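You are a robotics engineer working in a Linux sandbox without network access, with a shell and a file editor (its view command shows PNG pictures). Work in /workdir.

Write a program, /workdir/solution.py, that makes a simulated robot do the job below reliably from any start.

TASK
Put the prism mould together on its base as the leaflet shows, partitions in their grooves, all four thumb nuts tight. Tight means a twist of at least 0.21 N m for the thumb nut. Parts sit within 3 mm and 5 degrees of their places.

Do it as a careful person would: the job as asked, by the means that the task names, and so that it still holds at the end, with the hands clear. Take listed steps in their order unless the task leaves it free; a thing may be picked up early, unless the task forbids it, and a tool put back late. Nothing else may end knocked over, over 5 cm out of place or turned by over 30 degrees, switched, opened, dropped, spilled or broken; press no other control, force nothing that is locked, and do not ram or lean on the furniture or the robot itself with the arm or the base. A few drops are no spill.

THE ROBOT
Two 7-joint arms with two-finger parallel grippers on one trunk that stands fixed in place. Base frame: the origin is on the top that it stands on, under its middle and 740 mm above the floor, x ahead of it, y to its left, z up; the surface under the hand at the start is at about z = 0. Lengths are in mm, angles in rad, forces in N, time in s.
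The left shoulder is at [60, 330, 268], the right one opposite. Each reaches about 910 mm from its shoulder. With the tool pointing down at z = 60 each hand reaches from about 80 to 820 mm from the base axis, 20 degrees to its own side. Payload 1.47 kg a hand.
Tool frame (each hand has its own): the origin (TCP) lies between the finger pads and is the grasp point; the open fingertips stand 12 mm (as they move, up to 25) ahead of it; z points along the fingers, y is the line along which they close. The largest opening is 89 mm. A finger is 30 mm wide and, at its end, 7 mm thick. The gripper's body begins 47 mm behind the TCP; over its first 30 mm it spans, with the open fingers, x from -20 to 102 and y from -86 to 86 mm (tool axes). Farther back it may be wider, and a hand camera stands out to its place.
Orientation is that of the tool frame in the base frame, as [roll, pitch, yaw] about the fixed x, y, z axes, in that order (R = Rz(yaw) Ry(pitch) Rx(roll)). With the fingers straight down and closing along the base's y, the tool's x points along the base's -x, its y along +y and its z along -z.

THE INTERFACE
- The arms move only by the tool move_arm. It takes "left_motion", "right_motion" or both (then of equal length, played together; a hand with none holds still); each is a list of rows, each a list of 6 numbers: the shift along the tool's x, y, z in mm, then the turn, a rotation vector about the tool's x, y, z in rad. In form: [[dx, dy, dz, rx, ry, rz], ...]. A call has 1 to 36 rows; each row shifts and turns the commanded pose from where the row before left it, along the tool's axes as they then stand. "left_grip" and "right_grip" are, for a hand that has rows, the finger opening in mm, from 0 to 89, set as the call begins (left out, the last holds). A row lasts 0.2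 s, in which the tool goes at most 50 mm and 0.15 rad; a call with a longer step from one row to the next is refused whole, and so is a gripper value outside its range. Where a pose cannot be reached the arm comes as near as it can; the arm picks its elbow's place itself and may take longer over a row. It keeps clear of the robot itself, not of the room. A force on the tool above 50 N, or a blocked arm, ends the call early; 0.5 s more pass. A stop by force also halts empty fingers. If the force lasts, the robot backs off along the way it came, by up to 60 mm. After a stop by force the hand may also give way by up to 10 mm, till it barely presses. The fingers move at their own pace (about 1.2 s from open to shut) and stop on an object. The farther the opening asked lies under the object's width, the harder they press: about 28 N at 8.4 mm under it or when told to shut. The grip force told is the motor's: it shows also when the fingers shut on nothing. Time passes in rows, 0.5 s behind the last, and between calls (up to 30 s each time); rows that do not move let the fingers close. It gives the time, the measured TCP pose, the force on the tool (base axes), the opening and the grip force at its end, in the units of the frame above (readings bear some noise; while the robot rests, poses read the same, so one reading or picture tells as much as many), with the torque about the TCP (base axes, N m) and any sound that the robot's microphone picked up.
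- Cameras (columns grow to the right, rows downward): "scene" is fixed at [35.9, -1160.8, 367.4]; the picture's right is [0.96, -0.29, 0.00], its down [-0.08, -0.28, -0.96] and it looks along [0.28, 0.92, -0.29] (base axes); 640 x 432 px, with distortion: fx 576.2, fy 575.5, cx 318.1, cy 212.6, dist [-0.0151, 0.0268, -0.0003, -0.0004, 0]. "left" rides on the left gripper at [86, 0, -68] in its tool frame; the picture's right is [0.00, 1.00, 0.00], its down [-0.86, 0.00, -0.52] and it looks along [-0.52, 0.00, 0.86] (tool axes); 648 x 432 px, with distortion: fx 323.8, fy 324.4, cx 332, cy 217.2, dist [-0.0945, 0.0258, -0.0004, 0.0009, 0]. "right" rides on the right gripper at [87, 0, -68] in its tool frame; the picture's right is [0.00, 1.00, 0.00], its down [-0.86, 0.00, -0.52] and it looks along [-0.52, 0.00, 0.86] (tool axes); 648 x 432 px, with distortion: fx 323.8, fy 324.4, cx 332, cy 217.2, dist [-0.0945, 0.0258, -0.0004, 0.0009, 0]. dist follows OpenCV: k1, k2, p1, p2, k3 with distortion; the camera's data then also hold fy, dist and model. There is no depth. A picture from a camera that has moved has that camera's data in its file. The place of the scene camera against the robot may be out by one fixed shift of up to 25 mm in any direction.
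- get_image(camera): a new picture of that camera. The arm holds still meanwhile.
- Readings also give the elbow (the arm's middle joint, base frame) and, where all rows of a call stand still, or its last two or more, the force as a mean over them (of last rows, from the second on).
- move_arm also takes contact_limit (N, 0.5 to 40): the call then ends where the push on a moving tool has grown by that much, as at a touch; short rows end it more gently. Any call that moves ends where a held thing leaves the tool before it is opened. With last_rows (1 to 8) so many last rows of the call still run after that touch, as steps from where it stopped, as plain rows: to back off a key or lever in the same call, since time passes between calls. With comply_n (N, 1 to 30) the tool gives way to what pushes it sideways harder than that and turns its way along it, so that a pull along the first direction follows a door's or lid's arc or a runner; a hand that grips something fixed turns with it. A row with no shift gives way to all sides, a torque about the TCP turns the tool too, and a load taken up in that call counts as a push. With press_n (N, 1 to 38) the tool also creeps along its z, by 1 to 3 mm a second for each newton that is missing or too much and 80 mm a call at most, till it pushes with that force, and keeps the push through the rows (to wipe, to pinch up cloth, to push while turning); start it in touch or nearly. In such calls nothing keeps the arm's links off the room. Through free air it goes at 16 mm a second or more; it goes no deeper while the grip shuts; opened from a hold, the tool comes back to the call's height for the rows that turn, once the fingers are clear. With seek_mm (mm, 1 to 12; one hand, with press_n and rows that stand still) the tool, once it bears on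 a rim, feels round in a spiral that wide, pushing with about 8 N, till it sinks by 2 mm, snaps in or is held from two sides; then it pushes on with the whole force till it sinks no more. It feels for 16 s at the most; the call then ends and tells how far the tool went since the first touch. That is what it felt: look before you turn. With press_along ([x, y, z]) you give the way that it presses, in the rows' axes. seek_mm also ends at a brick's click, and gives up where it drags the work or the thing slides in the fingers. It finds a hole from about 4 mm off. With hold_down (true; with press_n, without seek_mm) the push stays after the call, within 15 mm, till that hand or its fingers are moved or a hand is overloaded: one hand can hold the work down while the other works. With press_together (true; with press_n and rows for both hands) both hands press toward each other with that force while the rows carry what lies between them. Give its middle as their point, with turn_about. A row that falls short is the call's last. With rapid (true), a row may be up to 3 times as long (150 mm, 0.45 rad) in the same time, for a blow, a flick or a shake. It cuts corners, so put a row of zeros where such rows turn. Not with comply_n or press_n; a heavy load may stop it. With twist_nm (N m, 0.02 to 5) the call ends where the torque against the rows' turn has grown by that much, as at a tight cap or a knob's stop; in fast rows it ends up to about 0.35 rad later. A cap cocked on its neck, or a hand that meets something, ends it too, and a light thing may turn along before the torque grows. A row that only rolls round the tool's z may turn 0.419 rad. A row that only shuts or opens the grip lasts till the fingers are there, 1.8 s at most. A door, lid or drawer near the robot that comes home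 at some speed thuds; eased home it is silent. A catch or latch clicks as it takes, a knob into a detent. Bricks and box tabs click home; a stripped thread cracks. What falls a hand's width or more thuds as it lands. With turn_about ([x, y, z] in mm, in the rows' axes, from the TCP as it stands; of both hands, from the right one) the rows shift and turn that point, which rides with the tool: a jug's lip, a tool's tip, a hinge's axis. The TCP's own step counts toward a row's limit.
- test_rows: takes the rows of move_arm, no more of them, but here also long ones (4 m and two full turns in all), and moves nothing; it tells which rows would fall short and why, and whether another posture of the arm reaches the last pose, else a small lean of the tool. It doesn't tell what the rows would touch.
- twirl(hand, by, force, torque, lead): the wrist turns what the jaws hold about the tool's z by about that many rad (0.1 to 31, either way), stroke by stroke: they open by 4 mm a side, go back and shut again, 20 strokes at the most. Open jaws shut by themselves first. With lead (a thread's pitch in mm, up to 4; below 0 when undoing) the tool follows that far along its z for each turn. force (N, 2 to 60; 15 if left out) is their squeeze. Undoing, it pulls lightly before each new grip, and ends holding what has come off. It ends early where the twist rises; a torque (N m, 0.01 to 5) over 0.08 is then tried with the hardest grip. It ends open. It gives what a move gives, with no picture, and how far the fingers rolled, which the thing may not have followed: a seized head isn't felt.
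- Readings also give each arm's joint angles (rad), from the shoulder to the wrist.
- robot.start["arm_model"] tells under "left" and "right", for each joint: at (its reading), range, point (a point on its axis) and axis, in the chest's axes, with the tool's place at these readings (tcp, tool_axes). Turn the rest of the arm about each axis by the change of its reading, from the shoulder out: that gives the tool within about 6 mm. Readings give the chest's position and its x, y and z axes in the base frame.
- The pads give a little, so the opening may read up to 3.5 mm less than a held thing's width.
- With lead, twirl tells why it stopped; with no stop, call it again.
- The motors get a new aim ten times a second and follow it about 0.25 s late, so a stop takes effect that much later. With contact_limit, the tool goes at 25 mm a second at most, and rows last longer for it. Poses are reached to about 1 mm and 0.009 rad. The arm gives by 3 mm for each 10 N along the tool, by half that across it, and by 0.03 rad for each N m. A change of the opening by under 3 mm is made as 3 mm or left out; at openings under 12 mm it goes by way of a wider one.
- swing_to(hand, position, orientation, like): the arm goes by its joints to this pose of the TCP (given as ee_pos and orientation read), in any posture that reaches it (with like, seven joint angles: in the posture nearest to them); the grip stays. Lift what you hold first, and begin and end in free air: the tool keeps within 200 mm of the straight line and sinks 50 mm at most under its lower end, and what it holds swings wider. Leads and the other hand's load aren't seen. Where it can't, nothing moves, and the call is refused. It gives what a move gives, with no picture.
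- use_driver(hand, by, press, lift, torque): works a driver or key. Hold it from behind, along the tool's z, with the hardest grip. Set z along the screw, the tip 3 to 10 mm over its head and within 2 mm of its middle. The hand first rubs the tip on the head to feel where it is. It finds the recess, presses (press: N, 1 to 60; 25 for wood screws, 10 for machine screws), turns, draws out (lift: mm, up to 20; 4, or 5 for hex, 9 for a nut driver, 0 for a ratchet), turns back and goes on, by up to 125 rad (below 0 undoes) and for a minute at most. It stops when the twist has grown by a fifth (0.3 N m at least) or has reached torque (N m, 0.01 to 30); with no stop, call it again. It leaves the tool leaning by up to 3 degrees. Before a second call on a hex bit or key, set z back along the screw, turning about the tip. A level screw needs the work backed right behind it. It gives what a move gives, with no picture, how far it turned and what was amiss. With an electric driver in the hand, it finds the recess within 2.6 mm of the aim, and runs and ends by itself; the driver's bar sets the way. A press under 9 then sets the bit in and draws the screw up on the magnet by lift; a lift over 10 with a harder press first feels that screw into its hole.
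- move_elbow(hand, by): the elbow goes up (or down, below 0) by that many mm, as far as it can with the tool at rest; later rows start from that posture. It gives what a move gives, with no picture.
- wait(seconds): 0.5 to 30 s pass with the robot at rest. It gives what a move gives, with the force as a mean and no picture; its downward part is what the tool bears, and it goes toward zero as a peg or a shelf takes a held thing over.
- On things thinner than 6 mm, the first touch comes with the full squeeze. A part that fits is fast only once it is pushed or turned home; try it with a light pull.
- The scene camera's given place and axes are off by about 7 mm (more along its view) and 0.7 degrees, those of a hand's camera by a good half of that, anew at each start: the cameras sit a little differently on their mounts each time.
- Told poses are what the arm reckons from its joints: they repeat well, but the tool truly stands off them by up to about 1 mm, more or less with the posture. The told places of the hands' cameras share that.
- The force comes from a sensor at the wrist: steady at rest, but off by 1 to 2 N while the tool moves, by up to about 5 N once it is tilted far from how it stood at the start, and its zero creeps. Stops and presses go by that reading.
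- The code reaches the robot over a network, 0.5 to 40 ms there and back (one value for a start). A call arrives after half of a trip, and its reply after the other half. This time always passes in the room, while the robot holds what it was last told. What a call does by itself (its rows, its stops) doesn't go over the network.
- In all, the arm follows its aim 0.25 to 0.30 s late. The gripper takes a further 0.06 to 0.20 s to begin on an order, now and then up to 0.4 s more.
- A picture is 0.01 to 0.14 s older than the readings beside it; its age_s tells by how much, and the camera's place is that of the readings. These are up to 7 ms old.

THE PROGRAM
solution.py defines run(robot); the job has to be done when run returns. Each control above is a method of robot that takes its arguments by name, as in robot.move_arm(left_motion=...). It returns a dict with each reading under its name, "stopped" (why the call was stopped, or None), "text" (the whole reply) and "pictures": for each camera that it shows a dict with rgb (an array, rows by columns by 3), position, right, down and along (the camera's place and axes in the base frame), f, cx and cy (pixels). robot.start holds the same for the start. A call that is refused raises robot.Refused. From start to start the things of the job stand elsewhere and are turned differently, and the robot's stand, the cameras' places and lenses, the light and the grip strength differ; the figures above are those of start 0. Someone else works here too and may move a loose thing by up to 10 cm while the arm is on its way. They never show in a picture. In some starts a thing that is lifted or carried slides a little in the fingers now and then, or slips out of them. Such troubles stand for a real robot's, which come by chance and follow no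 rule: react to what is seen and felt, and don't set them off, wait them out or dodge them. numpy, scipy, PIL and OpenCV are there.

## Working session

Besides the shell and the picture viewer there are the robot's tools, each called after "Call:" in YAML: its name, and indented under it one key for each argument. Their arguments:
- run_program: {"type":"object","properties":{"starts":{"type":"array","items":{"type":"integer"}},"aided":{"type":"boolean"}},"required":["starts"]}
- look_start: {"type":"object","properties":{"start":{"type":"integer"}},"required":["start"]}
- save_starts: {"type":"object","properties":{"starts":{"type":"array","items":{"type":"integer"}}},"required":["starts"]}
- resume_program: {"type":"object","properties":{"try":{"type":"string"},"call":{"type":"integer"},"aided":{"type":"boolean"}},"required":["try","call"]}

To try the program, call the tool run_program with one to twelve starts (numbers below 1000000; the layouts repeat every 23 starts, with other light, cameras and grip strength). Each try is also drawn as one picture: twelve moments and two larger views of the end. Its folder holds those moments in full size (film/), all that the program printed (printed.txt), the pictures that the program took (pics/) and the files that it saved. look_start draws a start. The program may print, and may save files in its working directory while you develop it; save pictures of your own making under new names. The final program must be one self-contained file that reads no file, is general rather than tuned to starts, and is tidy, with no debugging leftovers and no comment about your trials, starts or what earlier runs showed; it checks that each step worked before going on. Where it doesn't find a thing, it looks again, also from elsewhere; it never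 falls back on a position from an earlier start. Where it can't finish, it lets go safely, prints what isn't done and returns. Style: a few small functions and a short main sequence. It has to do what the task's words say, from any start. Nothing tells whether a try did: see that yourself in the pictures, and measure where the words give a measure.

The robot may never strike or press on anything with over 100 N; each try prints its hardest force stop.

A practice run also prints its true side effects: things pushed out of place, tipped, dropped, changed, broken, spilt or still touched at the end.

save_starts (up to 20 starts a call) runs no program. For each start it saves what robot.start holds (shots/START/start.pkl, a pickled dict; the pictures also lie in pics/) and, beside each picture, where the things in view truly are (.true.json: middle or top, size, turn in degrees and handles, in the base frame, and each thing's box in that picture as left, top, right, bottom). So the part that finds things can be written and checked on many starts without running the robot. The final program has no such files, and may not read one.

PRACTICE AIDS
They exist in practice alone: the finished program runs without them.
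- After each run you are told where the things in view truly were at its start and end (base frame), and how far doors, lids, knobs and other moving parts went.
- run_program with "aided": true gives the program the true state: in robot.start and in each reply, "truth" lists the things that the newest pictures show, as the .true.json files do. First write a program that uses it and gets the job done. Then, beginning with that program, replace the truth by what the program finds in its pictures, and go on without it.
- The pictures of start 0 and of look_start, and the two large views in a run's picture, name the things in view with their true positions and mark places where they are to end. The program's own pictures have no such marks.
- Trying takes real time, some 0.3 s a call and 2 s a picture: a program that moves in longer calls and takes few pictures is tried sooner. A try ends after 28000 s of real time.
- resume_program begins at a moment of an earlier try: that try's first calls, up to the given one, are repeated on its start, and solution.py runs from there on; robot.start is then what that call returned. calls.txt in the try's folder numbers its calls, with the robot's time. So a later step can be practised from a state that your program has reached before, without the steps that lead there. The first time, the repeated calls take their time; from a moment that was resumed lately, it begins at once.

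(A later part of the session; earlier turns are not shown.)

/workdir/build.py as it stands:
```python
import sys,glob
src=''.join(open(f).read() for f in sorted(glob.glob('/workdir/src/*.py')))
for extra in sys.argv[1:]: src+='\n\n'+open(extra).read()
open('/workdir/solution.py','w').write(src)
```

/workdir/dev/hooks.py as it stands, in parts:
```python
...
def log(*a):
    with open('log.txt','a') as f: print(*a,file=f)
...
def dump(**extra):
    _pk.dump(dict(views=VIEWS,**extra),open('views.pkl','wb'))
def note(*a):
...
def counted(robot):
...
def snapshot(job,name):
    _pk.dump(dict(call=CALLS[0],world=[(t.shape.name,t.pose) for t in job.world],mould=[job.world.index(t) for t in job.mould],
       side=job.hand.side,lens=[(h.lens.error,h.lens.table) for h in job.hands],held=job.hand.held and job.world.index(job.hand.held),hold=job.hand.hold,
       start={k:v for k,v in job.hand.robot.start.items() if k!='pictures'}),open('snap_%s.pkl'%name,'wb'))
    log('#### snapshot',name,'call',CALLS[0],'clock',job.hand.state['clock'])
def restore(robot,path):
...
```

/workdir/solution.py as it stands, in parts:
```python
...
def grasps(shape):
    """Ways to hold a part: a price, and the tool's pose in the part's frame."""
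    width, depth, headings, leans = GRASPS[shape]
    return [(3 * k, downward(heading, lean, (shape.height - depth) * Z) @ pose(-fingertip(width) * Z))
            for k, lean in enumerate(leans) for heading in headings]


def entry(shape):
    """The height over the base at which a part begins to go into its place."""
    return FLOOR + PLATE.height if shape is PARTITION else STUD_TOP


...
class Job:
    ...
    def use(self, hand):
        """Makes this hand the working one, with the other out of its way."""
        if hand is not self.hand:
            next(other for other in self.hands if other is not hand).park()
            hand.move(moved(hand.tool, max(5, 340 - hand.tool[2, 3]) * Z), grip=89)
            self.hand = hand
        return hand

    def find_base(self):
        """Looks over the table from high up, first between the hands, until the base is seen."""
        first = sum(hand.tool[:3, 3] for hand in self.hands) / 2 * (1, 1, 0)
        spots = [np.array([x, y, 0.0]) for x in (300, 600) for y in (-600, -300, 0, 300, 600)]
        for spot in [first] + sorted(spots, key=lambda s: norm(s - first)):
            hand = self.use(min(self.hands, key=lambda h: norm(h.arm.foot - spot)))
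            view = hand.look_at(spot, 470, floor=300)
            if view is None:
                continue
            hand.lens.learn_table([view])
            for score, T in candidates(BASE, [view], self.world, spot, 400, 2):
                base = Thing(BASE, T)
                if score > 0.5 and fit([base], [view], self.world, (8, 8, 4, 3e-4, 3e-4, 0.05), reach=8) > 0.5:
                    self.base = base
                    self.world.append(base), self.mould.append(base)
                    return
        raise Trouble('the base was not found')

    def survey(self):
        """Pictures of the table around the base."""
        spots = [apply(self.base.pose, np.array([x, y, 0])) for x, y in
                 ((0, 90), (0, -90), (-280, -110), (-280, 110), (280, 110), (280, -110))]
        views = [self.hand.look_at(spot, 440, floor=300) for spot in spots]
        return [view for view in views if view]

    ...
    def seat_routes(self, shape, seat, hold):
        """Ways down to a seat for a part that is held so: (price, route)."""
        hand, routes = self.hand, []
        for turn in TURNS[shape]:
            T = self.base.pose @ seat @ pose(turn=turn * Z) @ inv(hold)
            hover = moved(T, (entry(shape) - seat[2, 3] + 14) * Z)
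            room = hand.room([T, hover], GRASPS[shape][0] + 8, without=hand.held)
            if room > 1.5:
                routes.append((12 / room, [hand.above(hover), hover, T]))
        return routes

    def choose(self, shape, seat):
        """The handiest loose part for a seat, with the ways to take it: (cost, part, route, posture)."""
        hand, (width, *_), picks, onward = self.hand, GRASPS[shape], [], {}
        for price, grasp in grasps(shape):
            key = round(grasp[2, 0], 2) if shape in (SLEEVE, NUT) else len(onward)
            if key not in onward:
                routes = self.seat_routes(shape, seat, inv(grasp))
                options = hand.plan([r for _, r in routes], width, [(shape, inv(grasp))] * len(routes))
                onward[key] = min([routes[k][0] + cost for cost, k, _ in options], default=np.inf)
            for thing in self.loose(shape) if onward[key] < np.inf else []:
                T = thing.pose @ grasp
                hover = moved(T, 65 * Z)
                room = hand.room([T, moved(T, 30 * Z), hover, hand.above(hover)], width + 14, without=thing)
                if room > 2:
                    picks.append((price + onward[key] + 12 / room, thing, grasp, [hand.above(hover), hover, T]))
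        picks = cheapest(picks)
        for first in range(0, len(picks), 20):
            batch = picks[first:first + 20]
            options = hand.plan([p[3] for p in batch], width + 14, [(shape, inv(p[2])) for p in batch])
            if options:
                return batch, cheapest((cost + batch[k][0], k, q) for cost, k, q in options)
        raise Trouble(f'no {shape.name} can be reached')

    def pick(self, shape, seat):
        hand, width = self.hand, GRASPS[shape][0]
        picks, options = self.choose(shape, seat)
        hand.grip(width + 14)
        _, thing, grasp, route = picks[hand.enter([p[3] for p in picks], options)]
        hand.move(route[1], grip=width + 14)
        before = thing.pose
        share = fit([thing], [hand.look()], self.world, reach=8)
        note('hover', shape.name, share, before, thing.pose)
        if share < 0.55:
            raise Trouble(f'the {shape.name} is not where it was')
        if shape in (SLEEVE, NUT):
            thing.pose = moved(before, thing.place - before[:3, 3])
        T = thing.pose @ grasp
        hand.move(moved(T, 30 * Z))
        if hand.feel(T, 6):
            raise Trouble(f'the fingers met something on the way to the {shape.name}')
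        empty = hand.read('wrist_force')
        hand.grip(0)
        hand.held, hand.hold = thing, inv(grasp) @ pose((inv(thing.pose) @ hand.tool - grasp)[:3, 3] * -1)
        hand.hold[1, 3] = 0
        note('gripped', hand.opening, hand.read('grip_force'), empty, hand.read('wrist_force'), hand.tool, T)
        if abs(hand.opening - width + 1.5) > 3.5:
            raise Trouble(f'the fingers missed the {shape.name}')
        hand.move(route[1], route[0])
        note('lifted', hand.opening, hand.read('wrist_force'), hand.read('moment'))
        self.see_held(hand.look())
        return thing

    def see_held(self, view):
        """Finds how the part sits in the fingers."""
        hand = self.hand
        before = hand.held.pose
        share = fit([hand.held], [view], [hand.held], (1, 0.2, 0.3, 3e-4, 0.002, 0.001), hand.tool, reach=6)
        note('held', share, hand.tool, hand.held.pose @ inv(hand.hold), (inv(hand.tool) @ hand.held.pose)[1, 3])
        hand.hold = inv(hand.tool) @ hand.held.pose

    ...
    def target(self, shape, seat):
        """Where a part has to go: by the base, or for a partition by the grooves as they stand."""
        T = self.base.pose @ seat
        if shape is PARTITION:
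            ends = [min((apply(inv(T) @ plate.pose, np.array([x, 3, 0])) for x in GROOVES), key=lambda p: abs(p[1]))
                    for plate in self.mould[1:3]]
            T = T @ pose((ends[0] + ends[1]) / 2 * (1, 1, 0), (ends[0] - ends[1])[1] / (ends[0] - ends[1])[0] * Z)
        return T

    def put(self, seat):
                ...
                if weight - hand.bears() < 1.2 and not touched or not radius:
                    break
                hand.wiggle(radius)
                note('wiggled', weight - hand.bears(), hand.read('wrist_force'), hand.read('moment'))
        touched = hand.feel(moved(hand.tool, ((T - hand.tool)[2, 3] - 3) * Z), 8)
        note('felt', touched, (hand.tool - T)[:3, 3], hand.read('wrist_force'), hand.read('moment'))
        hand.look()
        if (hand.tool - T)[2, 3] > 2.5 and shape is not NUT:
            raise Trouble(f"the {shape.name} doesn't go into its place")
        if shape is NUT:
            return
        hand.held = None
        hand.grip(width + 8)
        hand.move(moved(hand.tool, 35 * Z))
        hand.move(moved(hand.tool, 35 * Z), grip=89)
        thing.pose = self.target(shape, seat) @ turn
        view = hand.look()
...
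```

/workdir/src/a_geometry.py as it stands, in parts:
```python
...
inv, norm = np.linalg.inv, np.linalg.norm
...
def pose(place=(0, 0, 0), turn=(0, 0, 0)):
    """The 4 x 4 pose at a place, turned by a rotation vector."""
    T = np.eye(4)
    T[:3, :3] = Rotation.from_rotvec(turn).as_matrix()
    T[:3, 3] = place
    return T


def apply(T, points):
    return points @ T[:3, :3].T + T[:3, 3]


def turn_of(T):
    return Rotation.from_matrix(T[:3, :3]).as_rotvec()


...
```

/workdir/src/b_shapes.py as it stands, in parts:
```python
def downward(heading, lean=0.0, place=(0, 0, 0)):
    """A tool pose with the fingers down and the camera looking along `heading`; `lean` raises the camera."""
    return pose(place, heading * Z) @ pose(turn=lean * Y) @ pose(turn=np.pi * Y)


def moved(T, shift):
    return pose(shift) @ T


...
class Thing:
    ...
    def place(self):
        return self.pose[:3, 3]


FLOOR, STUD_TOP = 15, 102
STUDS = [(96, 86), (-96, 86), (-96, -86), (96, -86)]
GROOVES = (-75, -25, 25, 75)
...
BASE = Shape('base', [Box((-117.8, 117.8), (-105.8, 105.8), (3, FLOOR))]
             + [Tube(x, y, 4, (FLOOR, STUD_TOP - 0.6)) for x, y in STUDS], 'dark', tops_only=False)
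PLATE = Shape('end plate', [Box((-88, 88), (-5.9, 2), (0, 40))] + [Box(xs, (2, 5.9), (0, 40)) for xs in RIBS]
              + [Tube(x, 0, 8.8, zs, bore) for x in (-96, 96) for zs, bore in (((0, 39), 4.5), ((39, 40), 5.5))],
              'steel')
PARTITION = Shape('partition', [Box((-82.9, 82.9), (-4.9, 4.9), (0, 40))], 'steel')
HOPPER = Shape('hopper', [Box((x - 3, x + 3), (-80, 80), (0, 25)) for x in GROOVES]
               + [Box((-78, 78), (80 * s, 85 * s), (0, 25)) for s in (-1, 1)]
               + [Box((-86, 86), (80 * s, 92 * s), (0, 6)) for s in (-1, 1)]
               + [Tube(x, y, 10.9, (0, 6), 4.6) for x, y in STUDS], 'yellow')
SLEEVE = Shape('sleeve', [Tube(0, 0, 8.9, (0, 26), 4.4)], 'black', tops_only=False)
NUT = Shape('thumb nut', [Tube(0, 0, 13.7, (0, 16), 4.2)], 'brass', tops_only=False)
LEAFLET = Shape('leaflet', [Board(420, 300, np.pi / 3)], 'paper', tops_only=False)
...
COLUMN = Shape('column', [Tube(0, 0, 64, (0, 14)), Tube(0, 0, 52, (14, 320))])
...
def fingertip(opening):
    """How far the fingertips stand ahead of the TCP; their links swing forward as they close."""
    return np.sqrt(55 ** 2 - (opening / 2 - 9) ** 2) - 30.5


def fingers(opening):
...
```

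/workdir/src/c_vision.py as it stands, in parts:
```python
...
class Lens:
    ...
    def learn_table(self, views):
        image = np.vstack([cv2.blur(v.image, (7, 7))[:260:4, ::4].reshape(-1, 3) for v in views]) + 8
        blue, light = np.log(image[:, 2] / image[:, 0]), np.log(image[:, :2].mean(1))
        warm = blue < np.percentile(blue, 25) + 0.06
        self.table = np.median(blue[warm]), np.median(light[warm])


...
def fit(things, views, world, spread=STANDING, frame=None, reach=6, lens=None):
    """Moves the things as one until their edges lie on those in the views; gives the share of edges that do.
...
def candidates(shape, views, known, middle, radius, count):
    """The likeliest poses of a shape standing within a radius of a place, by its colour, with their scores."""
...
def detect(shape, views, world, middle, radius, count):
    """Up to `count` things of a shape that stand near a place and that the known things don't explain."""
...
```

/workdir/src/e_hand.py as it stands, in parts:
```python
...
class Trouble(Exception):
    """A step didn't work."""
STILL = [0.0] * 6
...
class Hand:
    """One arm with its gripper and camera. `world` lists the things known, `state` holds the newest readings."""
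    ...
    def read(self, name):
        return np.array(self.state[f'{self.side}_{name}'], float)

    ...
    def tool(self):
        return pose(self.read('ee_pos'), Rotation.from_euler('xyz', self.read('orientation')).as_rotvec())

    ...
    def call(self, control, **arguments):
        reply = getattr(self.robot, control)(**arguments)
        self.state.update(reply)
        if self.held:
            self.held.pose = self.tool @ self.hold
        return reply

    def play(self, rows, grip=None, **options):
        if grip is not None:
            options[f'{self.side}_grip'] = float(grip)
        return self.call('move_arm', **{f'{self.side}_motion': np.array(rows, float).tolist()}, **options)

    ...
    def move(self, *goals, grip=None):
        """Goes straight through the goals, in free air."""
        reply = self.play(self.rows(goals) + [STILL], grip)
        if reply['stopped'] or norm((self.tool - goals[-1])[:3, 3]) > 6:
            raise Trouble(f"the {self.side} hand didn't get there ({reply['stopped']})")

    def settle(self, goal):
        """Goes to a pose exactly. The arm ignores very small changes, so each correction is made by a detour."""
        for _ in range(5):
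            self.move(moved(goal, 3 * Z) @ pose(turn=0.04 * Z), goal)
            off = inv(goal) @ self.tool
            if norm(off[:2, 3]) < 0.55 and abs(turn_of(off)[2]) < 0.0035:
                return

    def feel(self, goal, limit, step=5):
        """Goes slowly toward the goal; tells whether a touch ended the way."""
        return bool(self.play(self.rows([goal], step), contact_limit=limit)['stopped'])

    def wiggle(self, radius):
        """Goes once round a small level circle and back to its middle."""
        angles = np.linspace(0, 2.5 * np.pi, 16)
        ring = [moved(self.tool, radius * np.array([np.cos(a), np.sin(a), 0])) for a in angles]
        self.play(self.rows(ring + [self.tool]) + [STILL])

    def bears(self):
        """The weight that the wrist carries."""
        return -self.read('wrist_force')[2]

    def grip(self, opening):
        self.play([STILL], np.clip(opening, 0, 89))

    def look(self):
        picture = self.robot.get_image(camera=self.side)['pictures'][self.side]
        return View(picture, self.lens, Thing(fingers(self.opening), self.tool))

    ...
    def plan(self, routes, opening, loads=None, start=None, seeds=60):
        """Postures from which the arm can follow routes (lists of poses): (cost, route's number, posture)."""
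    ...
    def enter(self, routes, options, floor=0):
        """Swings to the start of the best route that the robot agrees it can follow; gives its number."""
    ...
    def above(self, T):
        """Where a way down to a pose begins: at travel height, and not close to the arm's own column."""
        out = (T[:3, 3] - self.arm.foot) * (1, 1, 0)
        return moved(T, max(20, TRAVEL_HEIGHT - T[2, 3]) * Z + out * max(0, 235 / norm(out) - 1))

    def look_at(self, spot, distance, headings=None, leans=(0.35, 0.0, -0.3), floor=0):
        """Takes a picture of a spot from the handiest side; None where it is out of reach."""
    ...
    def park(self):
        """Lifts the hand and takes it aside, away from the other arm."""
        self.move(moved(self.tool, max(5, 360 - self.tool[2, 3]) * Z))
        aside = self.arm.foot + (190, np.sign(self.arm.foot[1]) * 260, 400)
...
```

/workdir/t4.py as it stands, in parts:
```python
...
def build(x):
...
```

```bash
cd /workdir && d=$(ls -d runs/*_start5 | tail -1); echo $d; cat $d/log.txt | cut -c1-150 | grep -v -e "level 5.5" -e swing; tail -1 $d/calls.txt
```

```text
runs/019_start5
[v0 c315] hover sleeve 0.85 D[-0.15  0.27 -0.16] r[ 0.3 -0.   0.6]
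[v0 c318] gripped 17.90 28.1 [0.2 0.4 0.8] [-0.1  0.4  1.5] D[-0.41  0.14  0.39] r[ 0.7 -0.1 -0.1]
[v0 c319] lifted 17.90 [0.  0.5 0.7] [-0.11  0.    0.  ]
[v1 c320] held 0.75 D[-1.26  0.01  0.04] r[ 0.   0.1 -0. ] 0.01
[v2 c325] held 0.56 D[-0.42  0.11 -0.06] r[-0.  0. -0.] 0.12
[v2 c325] mould 0.82 D[-1.25 -0.04  0.69] r[-0.   0.1 -0.6]
[v2 c330] aimed D[ 0.7  -0.23 -0.62] r[ 2.5  2.9 -0.6] [0.  0.3 1.1] [ 0.01 -0.02  0.02]
[v2 c331] level 2.50 False D[ 0.62  0.09 -0.29] r[ 2.5  2.9 -0.6] 0.10 [0.  0.2 1.2] [ 0.03 -0.02  0.01]
[v2 c333] felt True [-0.32 -1.04 -0.02] [0.2 0.2 1.7] [ 0.03 -0.02  0.02]
[v4 c338] mould 0.84 D[ 0.21  0.12 -0.43] r[ 0.  -0.  -0.5]
[v4 c338] placed 0.83 D[ 0.01  0.18 -0.06] r[0.2 0.  0. ]
#### snapshot nut call 339 clock 455.2
[v5 c345] hover thumb nut 0.79 D[0.49 0.41 0.14] r[0.1 0.  0. ]
[v5 c348] gripped 27.60 27.7 [-0.4  0.8  0.9] [-0.6  1.   1.7] D[-0.8  -0.17 -0.23] r[-3.7  4.1  1.8]
[v5 c349] lifted 27.60 [-0.2  0.6  0.6] [-0.08 -0.03  0.  ]
[v6 c350] held 0.65 D[-0.42  0.01  0.03] r[-0.   0.1 -0. ] 0.01
[v7 c354] held 0.62 D[-0.01  0.18  0.1 ] r[-0.   0.2 -0. ] 0.19
[v7 c354] mould 0.86 D[ 0.44  0.13 -0.02] r[-0.  -0.2  1. ]
[v7 c358] aimed D[-0.12  0.35 -0.16] r[ 0.1 -3.1 -1.7] [-0.4  0.9  0.7] [-0.13 -0.06  0.01]
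[v7 c359] felt True [0.12 0.35 7.04] [1.  0.5 0.4] [-0.11 -0.01  0.04]
#### snapshot onstud call 360 clock 479.6
360 479.6 s get_image
```

```bash
cd /workdir && cat > dev/run_t.py <<'EOF'
def brief(r): return ' | '.join(l for l in r['text'].split('\n') if not l.startswith(('left_','chest','right_elbow')))
def run(robot):
    job=restore(counted(robot),'/workdir/runs/019_start5/snap_onstud.pkl'); h=job.hand
    print(h.tool[:3,3],h.read('joint angles'))
    for k in range(4):
        r=h.call('twirl',hand='right',by=15,force=15,torque=0.32,lead=1.25); print(brief(r), [k for k in r if not k.startswith(('left','right','chest'))]); h.look()
        if r['stopped']: break
    dump()
EOF
python3 build.py dev/hooks.py dev/run_t.py
```

```text
(no output)
```

Call:
resume_program:
  try: "019_start5"
  call: 360

```text
start 5: the program ran to its end; ended at 657 s after 7 calls; force stops 0; side effects: none; picture: runs/020_start5/film.png
truly, at the start (base frame, mm): grooved end plate middle [161.0, -52.0, 20.0], turned -89.0 degrees; grooved end plate middle [231.0, 1.0, 20.0], turned 77.0 degrees; mould partition middle [390.0, 72.0, 20.0], turned -90.0 degrees; mould partition middle [454.0, 27.0, 20.0], turned -93.0 degrees; mould partition middle [362.0, -15.0, 20.0], turned -83.0 degrees; mould partition middle [382.0, -64.0, 20.0], turned -95.0 degrees; filling hopper middle [332.0, -518.0, 13.0], turned -91.0 degrees; spacer sleeve middle [475.0, -503.0, 13.0], turned -93.0 degrees; spacer sleeve middle [467.0, -558.0, 13.0], turned -105.0 degrees; spacer sleeve middle [546.0, -593.0, 13.0], turned -64.0 degrees; spacer sleeve middle [567.0, -495.0, 13.0], turned -96.0 degrees; thumb nut middle [140.0, -432.0, 8.0], turned -98.0 degrees; thumb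 nut middle [160.0, -512.0, 8.0], turned -76.0 degrees; thumb nut middle [132.0, -583.0, 8.0], turned -97.0 degrees; thumb nut middle [68.0, -542.0, 8.0], turned -53.0 degrees; leaflet middle [579.0, -250.0, 133.0], turned -90.0 degrees
truly, at the end (base frame, mm): grooved end plate middle [396.0, -270.0, 35.0], turned 90.0 degrees; grooved end plate middle [224.0, -270.0, 35.0], turned -90.0 degrees; mould partition middle [310.0, -196.0, 35.0], turned -90.0 degrees; mould partition middle [310.0, -246.0, 35.0], turned 90.0 degrees; mould partition middle [309.0, -346.0, 35.0], turned 90.0 degrees; mould partition middle [310.0, -295.0, 35.0], turned -90.0 degrees; filling hopper middle [310.0, -271.0, 68.0], turned -90.0 degrees; spacer sleeve middle [397.0, -366.0, 74.0], turned -37.0 degrees; spacer sleeve middle [224.0, -173.0, 74.0], turned -104.0 degrees; spacer sleeve middle [224.0, -366.0, 74.0], turned -34.0 degrees; spacer sleeve middle [396.0, -174.0, 74.0], turned 53.0 degrees; thumb nut middle [140.0, -432.0, 8.0], turned -98.0 degrees; thumb nut middle [160.0, -512.0, 8.0], turned -76.0 degrees; thumb nut middle [396.0, -174.0, 95.0], turned -21.0 degrees; thumb nut middle [68.0, -542.0, 8.0], turned -53.0 degrees; mould base middle [310.0, -270.0, 51.0], turned -90.0 degrees
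[ 396.5 -173.7  120.3] [ 2.24  0.61 -1.83  2.51  0.74  0.96 -0.13]
clock: 538.1 | right_ee_pos: [395.4, -174.1, 117.2] | right_orientation: [-3.136, 0.0, -2.415] | right_wrist_force: [0.0, 0.2, 1.3] | right_mean force: [-0.35, 0.28, 1.31] | right_moment: [-0.03, -0.01, 0.0] | right_gripper_width: 41.1 | right_grip_force: 0.1 | right_joint angles: [2.082, 1.059, -1.78, 2.466, 1.086, 1.295, 2.046] | fingers rolled: 14.992 | strokes: 6 ['stopped', 'text', 'clock', 'fingers rolled', 'strokes', 'pictures']
clock: 607.7 | right_ee_pos: [396.1, -173.7, 114.5] | right_orientation: [3.138, -0.009, -1.722] | right_wrist_force: [-0.9, 0.7, 1.2] | right_mean force: [-0.51, 0.59, 0.96] | right_moment: [-0.09, -0.13, 0.0] | right_gripper_width: 41.1 | right_grip_force: 0.2 | right_joint angles: [2.115, 0.885, -1.761, 2.473, 0.97, 1.155, 1.431] | fingers rolled: 14.992 | strokes: 6 ['stopped', 'text', 'clock', 'fingers rolled', 'strokes', 'pictures']
clock: 657.3 | right_ee_pos: [395.5, -173.4, 112.1] | right_orientation: [3.136, 0.002, -0.136] | right_wrist_force: [-0.6, 0.6, 1.3] | right_mean force: [-0.49, 0.64, 1.32] | right_moment: [-0.1, -0.09, 0.0] | right_gripper_width: 41.1 | right_grip_force: 0.1 | right_joint angles: [2.244, 0.546, -1.815, 2.519, 0.691, 0.904, 0.051] | fingers rolled: 7.749 | strokes: 5 | stopped: the twist at the wrist rose to the torque asked for ['stopped', 'text', 'clock', 'fingers rolled', 'strokes', 'pictures']
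```

```bash
cd /workdir && tail -8 runs/020_start5/calls.txt; cat > dev/run_t.py <<'EOF'
def run(robot):
    job=restore(counted(robot),'/workdir/runs/019_start5/snap_onstud.pkl'); h=job.hand; h.held=None
    h.grip(0); print(h.opening,h.read('moment')); T0=h.tool
    def yaw():
        r=robot.get_image(camera='right'); return [(t['centre'],t['yaw']) for t in r['truth'] if 'nut' in t['name'] and t['centre'][2]>50]
    for k in range(14):
        r=h.play([[0,0,0,0,0,0.012 if k<6 else 0.03]]+[STILL]); print('%.3f'%turn_of(inv(T0)@h.tool)[2],h.read('moment'),h.read('wrist_force'),yaw() if k%2 else '',r.get('sound',''))
        if abs(h.read('moment')[2])>0.5: break
EOF
python3 build.py dev/hooks.py dev/run_t.py
```

```text
360 479.6 s get_image
361 480.5 s move_arm
362 538.1 s twirl
363 538.1 s get_image
364 607.7 s twirl
365 607.7 s get_image
366 657.3 s twirl
367 657.3 s get_image
```

Call:
resume_program:
  try: "020_start5"
  call: 367
  aided: true

```text
start 5: the program ran to its end; ended at 674 s after 23 calls; force stops 0; side effects: pm nut2 is still touched; picture: runs/021_start5/film.png
truly, at the start (base frame, mm): grooved end plate middle [161.0, -52.0, 20.0], turned -89.0 degrees; grooved end plate middle [231.0, 1.0, 20.0], turned 77.0 degrees; mould partition middle [390.0, 72.0, 20.0], turned -90.0 degrees; mould partition middle [454.0, 27.0, 20.0], turned -93.0 degrees; mould partition middle [362.0, -15.0, 20.0], turned -83.0 degrees; mould partition middle [382.0, -64.0, 20.0], turned -95.0 degrees; filling hopper middle [332.0, -518.0, 13.0], turned -91.0 degrees; spacer sleeve middle [475.0, -503.0, 13.0], turned -93.0 degrees; spacer sleeve middle [467.0, -558.0, 13.0], turned -105.0 degrees; spacer sleeve middle [546.0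, -593.0, 13.0], turned -64.0 degrees; spacer sleeve middle [567.0, -495.0, 13.0], turned -96.0 degrees; thumb nut middle [140.0, -432.0, 8.0], turned -98.0 degrees; thumb nut middle [160.0, -512.0, 8.0], turned -76.0 degrees; thumb nut middle [132.0, -583.0, 8.0], turned -97.0 degrees; thumb nut middle [68.0, -542.0, 8.0], turned -53.0 degrees; leaflet middle [579.0, -250.0, 133.0], turned -90.0 degrees
truly, at the end (base frame, mm): grooved end plate middle [396.0, -270.0, 35.0], turned 90.0 degrees; grooved end plate middle [224.0, -270.0, 35.0], turned -90.0 degrees; mould partition middle [310.0, -196.0, 35.0], turned -90.0 degrees; mould partition middle [310.0, -246.0, 35.0], turned 90.0 degrees; mould partition middle [309.0, -346.0, 35.0], turned 90.0 degrees; mould partition middle [310.0, -295.0, 35.0], turned -90.0 degrees; filling hopper middle [310.0, -271.0, 68.0], turned -90.0 degrees; spacer sleeve middle [397.0, -366.0, 74.0], turned -37.0 degrees; spacer sleeve middle [224.0, -173.0, 74.0], turned -104.0 degrees; spacer sleeve middle [224.0, -366.0, 74.0], turned -34.0 degrees; spacer sleeve middle [396.0, -174.0, 74.0], turned 53.0 degrees; thumb nut middle [140.0, -432.0, 8.0], turned -98.0 degrees; thumb nut middle [160.0, -512.0, 8.0], turned -76.0 degrees; thumb nut middle [396.0, -174.0, 95.0], turned -23.0 degrees; thumb nut middle [68.0, -542.0, 8.0], turned -53.0 degrees; mould base middle [310.0, -270.0, 51.0], turned -90.0 degrees
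27.3 [-0.24 -0.11  0.11]
0.002 [-0.17 -0.07  0.3 ] [-0.7  0.2  1.5]  
0.014 [-0.04 -0.02  0.29] [-0.5 -0.3  1.3] [([396.0, -174.0, 95.0], -21.0)] 
0.025 [ 0.01 -0.04  0.32] [-0.2  0.3  1.5]  
0.042 [-0.06 -0.04  0.42] [-0.1  0.2  1.7] [([396.0, -174.0, 95.0], -22.0)] 
0.051 [-0.21  0.    0.28] [-1.   0.2  2.5]  
0.063 [ 0.   -0.09  0.33] [-1.1  0.2  1.6] [([396.0, -174.0, 95.0], -22.0)] 
0.093 [-0.18 -0.01  0.26] [-0.6  0.4  1.2]  
0.122 [-0.12 -0.04  0.3 ] [-0.6  0.4  0.9] [([396.0, -174.0, 95.0], -22.0)] 
0.157 [-0.13 -0.06  0.27] [-0.8  0.2  1.3]  
0.189 [ 0.07 -0.16  0.24] [-0.4  0.4  1.5] [([396.0, -174.0, 95.0], -22.0)] 
0.220 [ 0.02 -0.15  0.17] [-1.   0.7  1.1]  
0.252 [-0.14 -0.05  0.18] [-0.8  0.5  1.2] [([396.0, -174.0, 95.0], -23.0)] 
0.281 [ 0.02 -0.07  0.14] [-0.6  0.5  1.4]  
0.312 [ 0.   -0.06  0.11] [-0.5  0.6  1.2] [([396.0, -174.0, 95.0], -23.0)]
```

```bash
cd /workdir && cat > src/f_job.py <<'EOF'


# ---------------------------------------------------------------- the job

ALL_ROUND = np.arange(0, 6.2, np.pi / 6)
PITCH, TWIST, THREAD = 1.25, 0.33, 7

# For each part: its width between the pads, how deep the fingertips go, and the tool's headings and leans.
GRASPS = {PLATE: (12, 24, (0, np.pi), (0.25, 0.4)),
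          PARTITION: (10, 24, (0, np.pi), (0.3, 0.45)),
          HOPPER: (56, 19, (-np.pi / 2, np.pi / 2), (0.15, 0.35, -0.1)),
          SLEEVE: (18, 13, ALL_ROUND, (0, 0.25, -0.25, -0.45, 0.5)),
          NUT: (28, 12, ALL_ROUND, (0, 0.2, -0.2, 0.4, -0.4, 0.6))}
TURNS = {PLATE: [0], PARTITION: [0, np.pi], HOPPER: [0, np.pi], SLEEVE: ALL_ROUND, NUT: ALL_ROUND}
SEATS = ([(PLATE, pose((0, 86 * s, FLOOR), (s > 0) * np.pi * Z)) for s in (1, -1)]
         + [(PARTITION, pose((x, 0, FLOOR), np.pi / 2 * Z)) for x in GROOVES]
         + [(HOPPER, pose(55 * Z))]
         + [(shape, pose((x, y, z))) for shape, z in ((SLEEVE, 61), (NUT, 87 + THREAD)) for x, y in STUDS])


def grasps(shape):
    """Ways to hold a part: a price, and the tool's pose in the part's frame."""
    width, depth, headings, leans = GRASPS[shape]
    return [(3 * k, downward(heading, lean, (shape.height - depth + 11 * abs(lean) * (shape is NUT)) * Z)
             @ pose(-fingertip(width) * Z)) for k, lean in enumerate(leans) for heading in headings]


def entry(shape):
    """The height over the base at which a part begins to go into its place."""
    return FLOOR + PLATE.height if shape is PARTITION else STUD_TOP


def cheapest(options):
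    return sorted(options, key=lambda option: option[0])


class Job:
    def __init__(self, robot):
        state, self.world = dict(robot.start), []
        self.hands = [Hand(robot, side, state, self.world) for side in ('left', 'right')]
        self.world += [Thing(COLUMN, pose(hand.arm.foot)) for hand in self.hands] + [Thing(COLUMN, pose())]
        self.hand, self.base, self.mould, self.home = None, None, [], None

    def loose(self, shape):
        return [thing for thing in self.world if thing.shape is shape and thing not in self.mould]

    def use(self, hand):
        """Makes this hand the working one, with the other out of its way."""
        if hand is not self.hand:
            next(other for other in self.hands if other is not hand).park()
            hand.move(moved(hand.tool, max(5, 340 - hand.tool[2, 3]) * Z), grip=89)
            self.hand = hand
        return hand

    def find_base(self):
        """Looks over the table from high up, first between the hands, until the base is seen."""
        first = sum(hand.tool[:3, 3] for hand in self.hands) / 2 * (1, 1, 0)
        spots = [np.array([x, y, 0.0]) for x in (300, 600) for y in (-600, -300, 0, 300, 600)]
        for spot in [first] + sorted(spots, key=lambda s: norm(s - first)):
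            hand = self.use(min(self.hands, key=lambda h: norm(h.arm.foot - spot)))
            view = hand.look_at(spot, 470, floor=300)
            if view is None:
                continue
            hand.lens.learn_table([view])
            for score, T in candidates(BASE, [view], self.world, spot, 400, 2):
                base = Thing(BASE, T)
                if score > 0.5 and fit([base], [view], self.world, (8, 8, 4, 3e-4, 3e-4, 0.05), reach=8) > 0.5:
                    self.base = base
                    self.world.append(base), self.mould.append(base)
                    return
        raise Trouble('the base was not found')

    def survey(self):
        """Pictures of the table around the base."""
        spots = [apply(self.base.pose, np.array([x, y, 0])) for x, y in
                 ((0, 90), (0, -90), (-280, -110), (-280, 110), (280, 110), (280, -110))]
        views = [self.hand.look_at(spot, 440, floor=300 * (self.hand.tool[2, 3] > 310)) for spot in spots]
        return [view for view in views if view]

    def calibrate(self, views):
        self.hand.lens.learn_table(views)
        for reach in (10, 4):
            fit([self.base], views, self.world, (8, 8, 2, 3e-4, 3e-4, 0.05), reach=reach, lens=self.hand.lens)

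    def take_stock(self, views):
        """Finds anew all the parts that are still loose."""
        self.world[:] = [t for t in self.world if t.shape not in GRASPS or t in self.mould]
        for shape in (HOPPER, PLATE, PARTITION, SLEEVE, NUT):
            count = sum(s is shape for s, _ in SEATS) - sum(t.shape is shape for t in self.mould)
            self.world += detect(shape, views, self.world, self.base.place, 620, count) if count else []
        note('stock', [(t.shape.name[:3], *t.place[:2].round().astype(int).tolist()) for t in self.world[4:] if t not in self.mould])

    def get_bearings(self):
        self.find_base()
        hand = self.use(min(self.hands, key=lambda h: norm(h.arm.foot - self.base.place)))
        views = self.survey()
        self.calibrate(views)
        self.world += detect(LEAFLET, views, self.world, self.base.place, 450, 1)
        first = np.arctan2(hand.tool[1, 0], hand.tool[0, 0]) + np.pi
        close = [hand.look_at(self.base.place, 330, first + turn + np.array([0, -0.3, 0.3]), leans)
                 for turn, leans in ((0, (0.6, 0.3)), (1.57, (0.1, 0.4)), (3.14, (0.5, 0.2)), (4.71, (0.1, 0.4)))]
        self.calibrate(views + [view for view in close if view])
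        self.take_stock(views)

    def seat_routes(self, shape, seat, hold):
        """Ways down to a seat for a part that is held so: (price, route)."""
        hand, routes = self.hand, []
        for turn in TURNS[shape]:
            T = self.base.pose @ seat @ pose(turn=turn * Z) @ inv(hold)
            hover = moved(T, (entry(shape) - seat[2, 3] + 14) * Z)
            room = hand.room([T, hover], GRASPS[shape][0] + 8, without=hand.held)
            if room > 1.5:
                routes.append((12 / room, [hand.above(hover), hover, T]))
        return routes

    def choose(self, shape, seat):
        """The handiest ways to take a loose part for a seat: (price, part, grasp, route), and postures for them."""
        hand, (width, *_), picks, onward = self.hand, GRASPS[shape], [], {}
        for price, grasp in grasps(shape):
            key = round(grasp[2, 0], 2) if shape in (SLEEVE, NUT) else len(onward)
            if key not in onward:
                routes = self.seat_routes(shape, seat, inv(grasp))
                options = hand.plan([r for _, r in routes], width, [(shape, inv(grasp))] * len(routes))
                onward[key] = min([routes[k][0] + cost for cost, k, _ in options], default=np.inf)
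            for thing in self.loose(shape) if onward[key] < np.inf else []:
                T = thing.pose @ grasp
                hover = moved(T, 65 * Z)
                room = hand.room([T, moved(T, 30 * Z), hover, hand.above(hover)], width + 14, without=thing)
                if room > 2:
                    picks.append((price + onward[key] + 12 / room, thing, grasp, [hand.above(hover), hover, T]))
        picks = cheapest(picks)
        for first in range(0, len(picks), 24):
            batch = picks[first:first + 24]
            options = hand.plan([p[3] for p in batch], width + 14, [(shape, inv(p[2])) for p in batch])
            if options:
                return batch, cheapest((cost + batch[k][0], k, q) for cost, k, q in options)
        raise Trouble(f'no {shape.name} can be reached')

    def pick(self, shape, seat):
        hand, width = self.hand, GRASPS[shape][0]
        picks, options = self.choose(shape, seat)
        hand.grip(width + 14)
        _, thing, grasp, route = picks[hand.enter([p[3] for p in picks], options)]
        hand.move(route[1])
        before = thing.pose
        share = fit([thing], [hand.look()], self.world, reach=8)
        note('hover', shape.name, share, before, thing.pose, 'lean', -grasp[2, 0])
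        if share < 0.55:
            raise Trouble(f'the {shape.name} is not where it was')
        if shape in (SLEEVE, NUT):
            thing.pose = moved(before, thing.place - before[:3, 3])
        T = thing.pose @ grasp
        hand.move(moved(T, 30 * Z))
        if hand.feel(T, 6):
            raise Trouble(f'the fingers met something on the way to the {shape.name}')
        hand.grip(0)
        note('gripped', hand.opening, hand.read('grip_force'), hand.read('wrist_force'), hand.tool, T)
        if abs(hand.opening - width + 1) > 3:
            raise Trouble(f'the fingers missed the {shape.name}')
        hand.held, hand.hold, self.home = thing, inv(moved(grasp, (inv(thing.pose) @ hand.tool - grasp)[:3, 3])), thing.pose
        hand.hold[1, 3] = 0
        hand.move(route[1], route[0])
        note('lifted', hand.opening, hand.read('wrist_force'), hand.read('moment'))
        self.see_held(hand.look())

    def see_held(self, view):
        """Finds how the part sits in the fingers."""
        hand = self.hand
        share = fit([hand.held], [view], [hand.held], (1, 0.2, 0.3, 3e-4, 0.002, 0.001), hand.tool, reach=6)
        note('held', share, hand.tool, hand.held.pose @ inv(hand.hold), (inv(hand.tool) @ hand.held.pose)[1, 3], hand.opening)
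        hand.hold = inv(hand.tool) @ hand.held.pose

    def see_mould(self, view):
        before = self.base.pose
        share = fit(self.mould, [view], self.world, (1.5, 1.5, 0.5, 3e-4, 3e-4, 0.004), reach=4)
        note('mould', share, before, self.base.pose)
        for plate in self.mould[1:3] if len(self.mould) < 7 else []:
            fit([plate], [view], self.world, (0.4, 0.2, 0.1, 1e-4, 1e-4, 0.002), reach=2.5)

    def target(self, shape, seat):
        """Where a part has to go: by the base, or for a partition by the grooves as they stand."""
        T = self.base.pose @ seat
        if shape is PARTITION:
            ends = [min((apply(inv(T) @ plate.pose, np.array([x, 3, 0])) for x in GROOVES), key=lambda p: abs(p[1]))
                    for plate in self.mould[1:3]]
            T = T @ pose((ends[0] + ends[1]) / 2 * (1, 1, 0), (ends[0] - ends[1])[1] / (ends[0] - ends[1])[0] * Z)
        return T

    def put(self, seat):
        hand, thing = self.hand, self.hand.held
        shape, width = thing.shape, GRASPS[thing.shape][0]
        routes = self.seat_routes(shape, seat, hand.hold)
        options = hand.plan([r for _, r in routes], width, [hand.load] * len(routes))
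        route = routes[hand.enter([r for _, r in routes], cheapest((c + routes[k][0], k, q) for c, k, q in options))][1]
        hand.move(route[1])
        turn = pose(turn=turn_of(inv(self.base.pose @ seat) @ route[2] @ hand.hold)[2] * Z)
        depth = entry(shape) - seat[2, 3]
        view = hand.look()
        self.see_held(view), self.see_mould(view)
        T = self.target(shape, seat) @ turn @ inv(hand.hold)
        hand.settle(moved(T, (depth + 3) * Z))
        note('aimed', hand.tool, moved(T, (depth + 3) * Z), hand.read('wrist_force'), hand.read('moment'))
        weight = hand.bears()
        for level in (2.5, 5.5):
            for radius in (1.5, 2.2, 3, 0):
                touched = hand.feel(moved(hand.tool, ((T - hand.tool)[2, 3] + depth - level) * Z), 10)
                note('level', level, touched, hand.tool, moved(T, (depth - level) * Z), weight - hand.bears(), hand.read('wrist_force'), hand.read('moment'))
                if weight - hand.bears() < 1.2 and not touched or not radius:
                    break
                hand.wiggle(radius)
                note('wiggled', weight - hand.bears(), hand.read('wrist_force'), hand.read('moment'))
        touched = hand.feel(moved(hand.tool, ((T - hand.tool)[2, 3] - 3) * Z), 8)
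        note('felt', touched, (hand.tool - T)[:3, 3], hand.read('wrist_force'), hand.read('moment'))
        if (hand.tool - T)[2, 3] > 2.5:
            hand.look()
            raise Trouble(f"the {shape.name} doesn't go into its place")
        hand.held = None
        hand.grip(width + 8)
        hand.move(moved(hand.tool, 35 * Z))
        hand.move(moved(hand.tool, 35 * Z), grip=89)
        thing.pose = self.target(shape, seat) @ turn
        view = hand.look()
        self.see_mould(view)
        before = thing.pose
        share = fit([thing], [view], self.world, (1, 1, 0.3, 0.002, 0.002, 0.005), reach=4)
        note('placed', share, before, thing.pose)
        self.mould.append(thing)
        hand.move(hand.above(hand.tool))

    def put_back(self):
        """Stands the held part where it was taken from."""
        hand, width = self.hand, GRASPS[self.hand.held.shape][0]
        T = self.home @ inv(hand.hold)
        route = [hand.above(moved(T, 30 * Z)), moved(T, 30 * Z), T]
        hand.enter([route], hand.plan([route], width, [hand.load], seeds=200))
        hand.move(route[1])
        hand.feel(moved(T, -4 * Z), 10)
        hand.held = None
        hand.grip(width + 14)
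        hand.move(route[1], route[0])

    def recover(self):
        hand = self.hand
        hand.play([STILL])
        if hand.opening < 5:
            hand.held = None
        if not hand.held:
            hand.grip(hand.opening + 10)
        hand.move(moved(hand.tool, max(5, 150 - hand.tool[2, 3]) * Z))
        hand.move(hand.above(hand.tool))
        if hand.held:
            self.put_back()
        hand.grip(89)
        self.take_stock(self.survey())

    def mount(self, shape, seat):
        for _ in range(3):
            try:
                self.pick(shape, seat)
                return self.put(seat)
            except Trouble as trouble:
                note('TROUBLE', trouble, self.hand.state['text'][-200:].replace('\n', ' ')), self.hand.look()
                print(trouble)
                self.recover()
        raise Trouble(f'the {shape.name} could not be put in its place')

    def tighten(self, nut):
        hand, (width, depth, *_) = self.hand, GRASPS[NUT]
        grips = [downward(heading, 0, nut.place + (NUT.height - depth + fingertip(width)) * Z) for heading in ALL_ROUND]
        routes = [[hand.above(moved(T, 60 * Z)), moved(T, 60 * Z), T] + [T @ pose(turn=a * Z) for a in (1.3, 2.6)] for T in grips]
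        hand.grip(width + 14)
        route = routes[hand.enter(routes, hand.plan(routes, width + 14))]
        hand.move(route[1])
        before = nut.pose
        view = hand.look()
        self.see_mould(view)
        share = fit([nut], [view], self.world, (1, 1, 0.3, 0.002, 0.002, 0.005), reach=4)
        note('nut', share, before, nut.pose, hand.read('joint angles'))
        T = moved(route[2], nut.place - before[:3, 3])
        hand.move(moved(T, 25 * Z))
        if hand.feel(T, 6):
            raise Trouble('the fingers met something on the way to the thumb nut')
        for _ in range(4):
            reply = hand.call('twirl', hand=hand.side, by=25, force=15, torque=TWIST, lead=PITCH)
            note('twirl', reply['stopped'], reply['fingers rolled'], reply['strokes'], (hand.tool - T)[:3, 3], hand.read('joint angles'), hand.read('wrist_force'), _tm.time() % 1000)
            if reply['stopped']:
                break
            hand.move(hand.tool @ pose(turn=(turn_of(inv(hand.tool) @ T)[2] - 0.3) % (-2 * np.pi) / 2 * Z), moved(T, (hand.tool - T)[2, 3] * Z))
        hand.move(moved(hand.tool, 60 * Z))
        nut.pose = moved(nut.pose, -THREAD * Z)
        before = nut.pose
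        share = fit([nut], [hand.look()], self.world, (0.4, 0.4, 2, 0.002, 0.002, 0.005), reach=4)
        note('tight', share, before, nut.pose)
        hand.move(hand.above(hand.tool))
EOF
cat > dev/run_a.py <<'EOF'
def go(job,first):
    t=_tm.time()
    try:
        if first is None: job.get_bearings()
        for k,(shape,seat) in list(enumerate(SEATS))[first or 0:]:
            snapshot(job,str(k))
            job.mount(shape,seat)
            if shape is NUT: job.tighten(job.mould[-1])
        print('DONE')
    except Trouble as e: print('GAVE UP',e)
    finally: dump(); print('real %.0f s'%(_tm.time()-t))
def run(robot): go(Job(counted(robot)),None)
EOF
cat > dev/res.sh <<'EOF'
#!/bin/bash
# res.sh run snapshot first  -> builds a resuming solution and prints the call number
cd /workdir
echo "def run(robot): go(restore(counted(robot),'/workdir/runs/$1/snap_$2.pkl'),${3:-$2})" > dev/run_r.py
python3 build.py dev/hooks.py dev/run_a.py dev/run_r.py && python3 -c "import solution" && grep "snapshot $2 " runs/$1/log.txt
EOF
chmod +x dev/res.sh; dev/res.sh 019_start5 nut 11
```

```text
#### snapshot nut call 339 clock 455.2
```

Call:
resume_program:
  try: "019_start5"
  call: 339

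```text
start 5: the program crashed; ended at 976 s after 124 calls; force stops 0; side effects: none; picture: runs/022_start5/film.png
truly, at the start (base frame, mm): grooved end plate middle [161.0, -52.0, 20.0], turned -89.0 degrees; grooved end plate middle [231.0, 1.0, 20.0], turned 77.0 degrees; mould partition middle [390.0, 72.0, 20.0], turned -90.0 degrees; mould partition middle [454.0, 27.0, 20.0], turned -93.0 degrees; mould partition middle [362.0, -15.0, 20.0], turned -83.0 degrees; mould partition middle [382.0, -64.0, 20.0], turned -95.0 degrees; filling hopper middle [332.0, -518.0, 13.0], turned -91.0 degrees; spacer sleeve middle [475.0, -503.0, 13.0], turned -93.0 degrees; spacer sleeve middle [467.0, -558.0, 13.0], turned -105.0 degrees; spacer sleeve middle [546.0, -593.0, 13.0], turned -64.0 degrees; spacer sleeve middle [567.0, -495.0, 13.0], turned -96.0 degrees; thumb nut middle [140.0, -432.0, 8.0], turned -98.0 degrees; thumb nut middle [160.0, -512.0, 8.0], turned -76.0 degrees; thumb nut middle [132.0, -583.0, 8.0], turned -97.0 degrees; thumb nut middle [68.0, -542.0, 8.0], turned -53.0 degrees; leaflet middle [579.0, -250.0, 133.0], turned -90.0 degrees
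truly, at the end (base frame, mm): grooved end plate middle [396.0, -270.0, 35.0], turned 90.0 degrees; grooved end plate middle [224.0, -270.0, 35.0], turned -90.0 degrees; mould partition middle [310.0, -196.0, 35.0], turned -90.0 degrees; mould partition middle [310.0, -246.0, 35.0], turned 90.0 degrees; mould partition middle [309.0, -346.0, 35.0], turned 90.0 degrees; mould partition middle [310.0, -295.0, 35.0], turned -90.0 degrees; filling hopper middle [310.0, -271.0, 68.0], turned -90.0 degrees; spacer sleeve middle [397.0, -366.0, 74.0], turned -37.0 degrees; spacer sleeve middle [224.0, -366.0, 74.0], turned -34.0 degrees; spacer sleeve middle [397.0, -174.0, 74.0], turned 48.0 degrees; thumb nut middle [140.0, -432.0, 8.0], turned -98.0 degrees; thumb nut middle [224.0, -366.0, 95.0], turned -50.0 degrees; thumb nut middle [224.0, -174.0, 95.0], turned 39.0 degrees; thumb nut middle [396.0, -366.0, 98.0], turned -116.0 degrees; mould base middle [310.0, -270.0, 51.0], turned -90.0 degrees; leaflet middle [579.0, -250.0, 133.0], turned -90.0 degrees
real 1076 s
Traceback (most recent call last):
  File "solution.py", line 1108, in run
    def run(robot): go(restore(counted(robot),'/workdir/runs/019_start5/snap_nut.pkl'),11)
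                    ~~^^^^^^^^^^^^^^^^^^^^^^^^^^^^^^^^^^^^^^^^^^^^^^^^^^^^^^^^^^^^^^^^^^^^
  File "solution.py", line 1101, in go
    if shape is NUT: job.tighten(job.mould[-1])
                     ~~~~~~~~~~~^^^^^^^^^^^^^^^
  File "solution.py", line 1029, in tighten
    hand.move(hand.tool @ pose(turn=(turn_of(inv(hand.tool) @ T)[2] - 0.3) % (-2 * np.pi) / 2 * Z), moved(T, (hand.tool - T)[2, 3] * Z))
    ~~~~~~~~~^^^^^^^^^^^^^^^^^^^^^^^^^^^^^^^^^^^^^^^^^^^^^^^^^^^^^^^^^^^^^^^^^^^^^^^^^^^^^^^^^^^^^^^^^^^^^^^^^^^^^^^^^^^^^^^^^^^^^^^^^^^
  File "solution.py", line 556, in move
    reply = self.play(self.rows(goals) + [STILL], grip)
  File "solution.py", line 543, in play
    return self.call('move_arm', **{f'{self.side}_motion': np.array(rows, float).tolist()}, **options)
           ~~~~~~~~~^^^^^^^^^^^^^^^^^^^^^^^^^^^^^^^^^^^^^^^^^^^^^^^^^^^^^^^^^^^^^^^^^^^^^^^^^^^^^^^^^^
  File "solution.py", line 534, in call
    reply = getattr(self.robot, control)(**arguments)
  File "solution.py", line 1073, in g
    r=f(*a,**k); CALLS[0]+=1; return r
Refused: the rows must be a list of 1 to 36 entries
```

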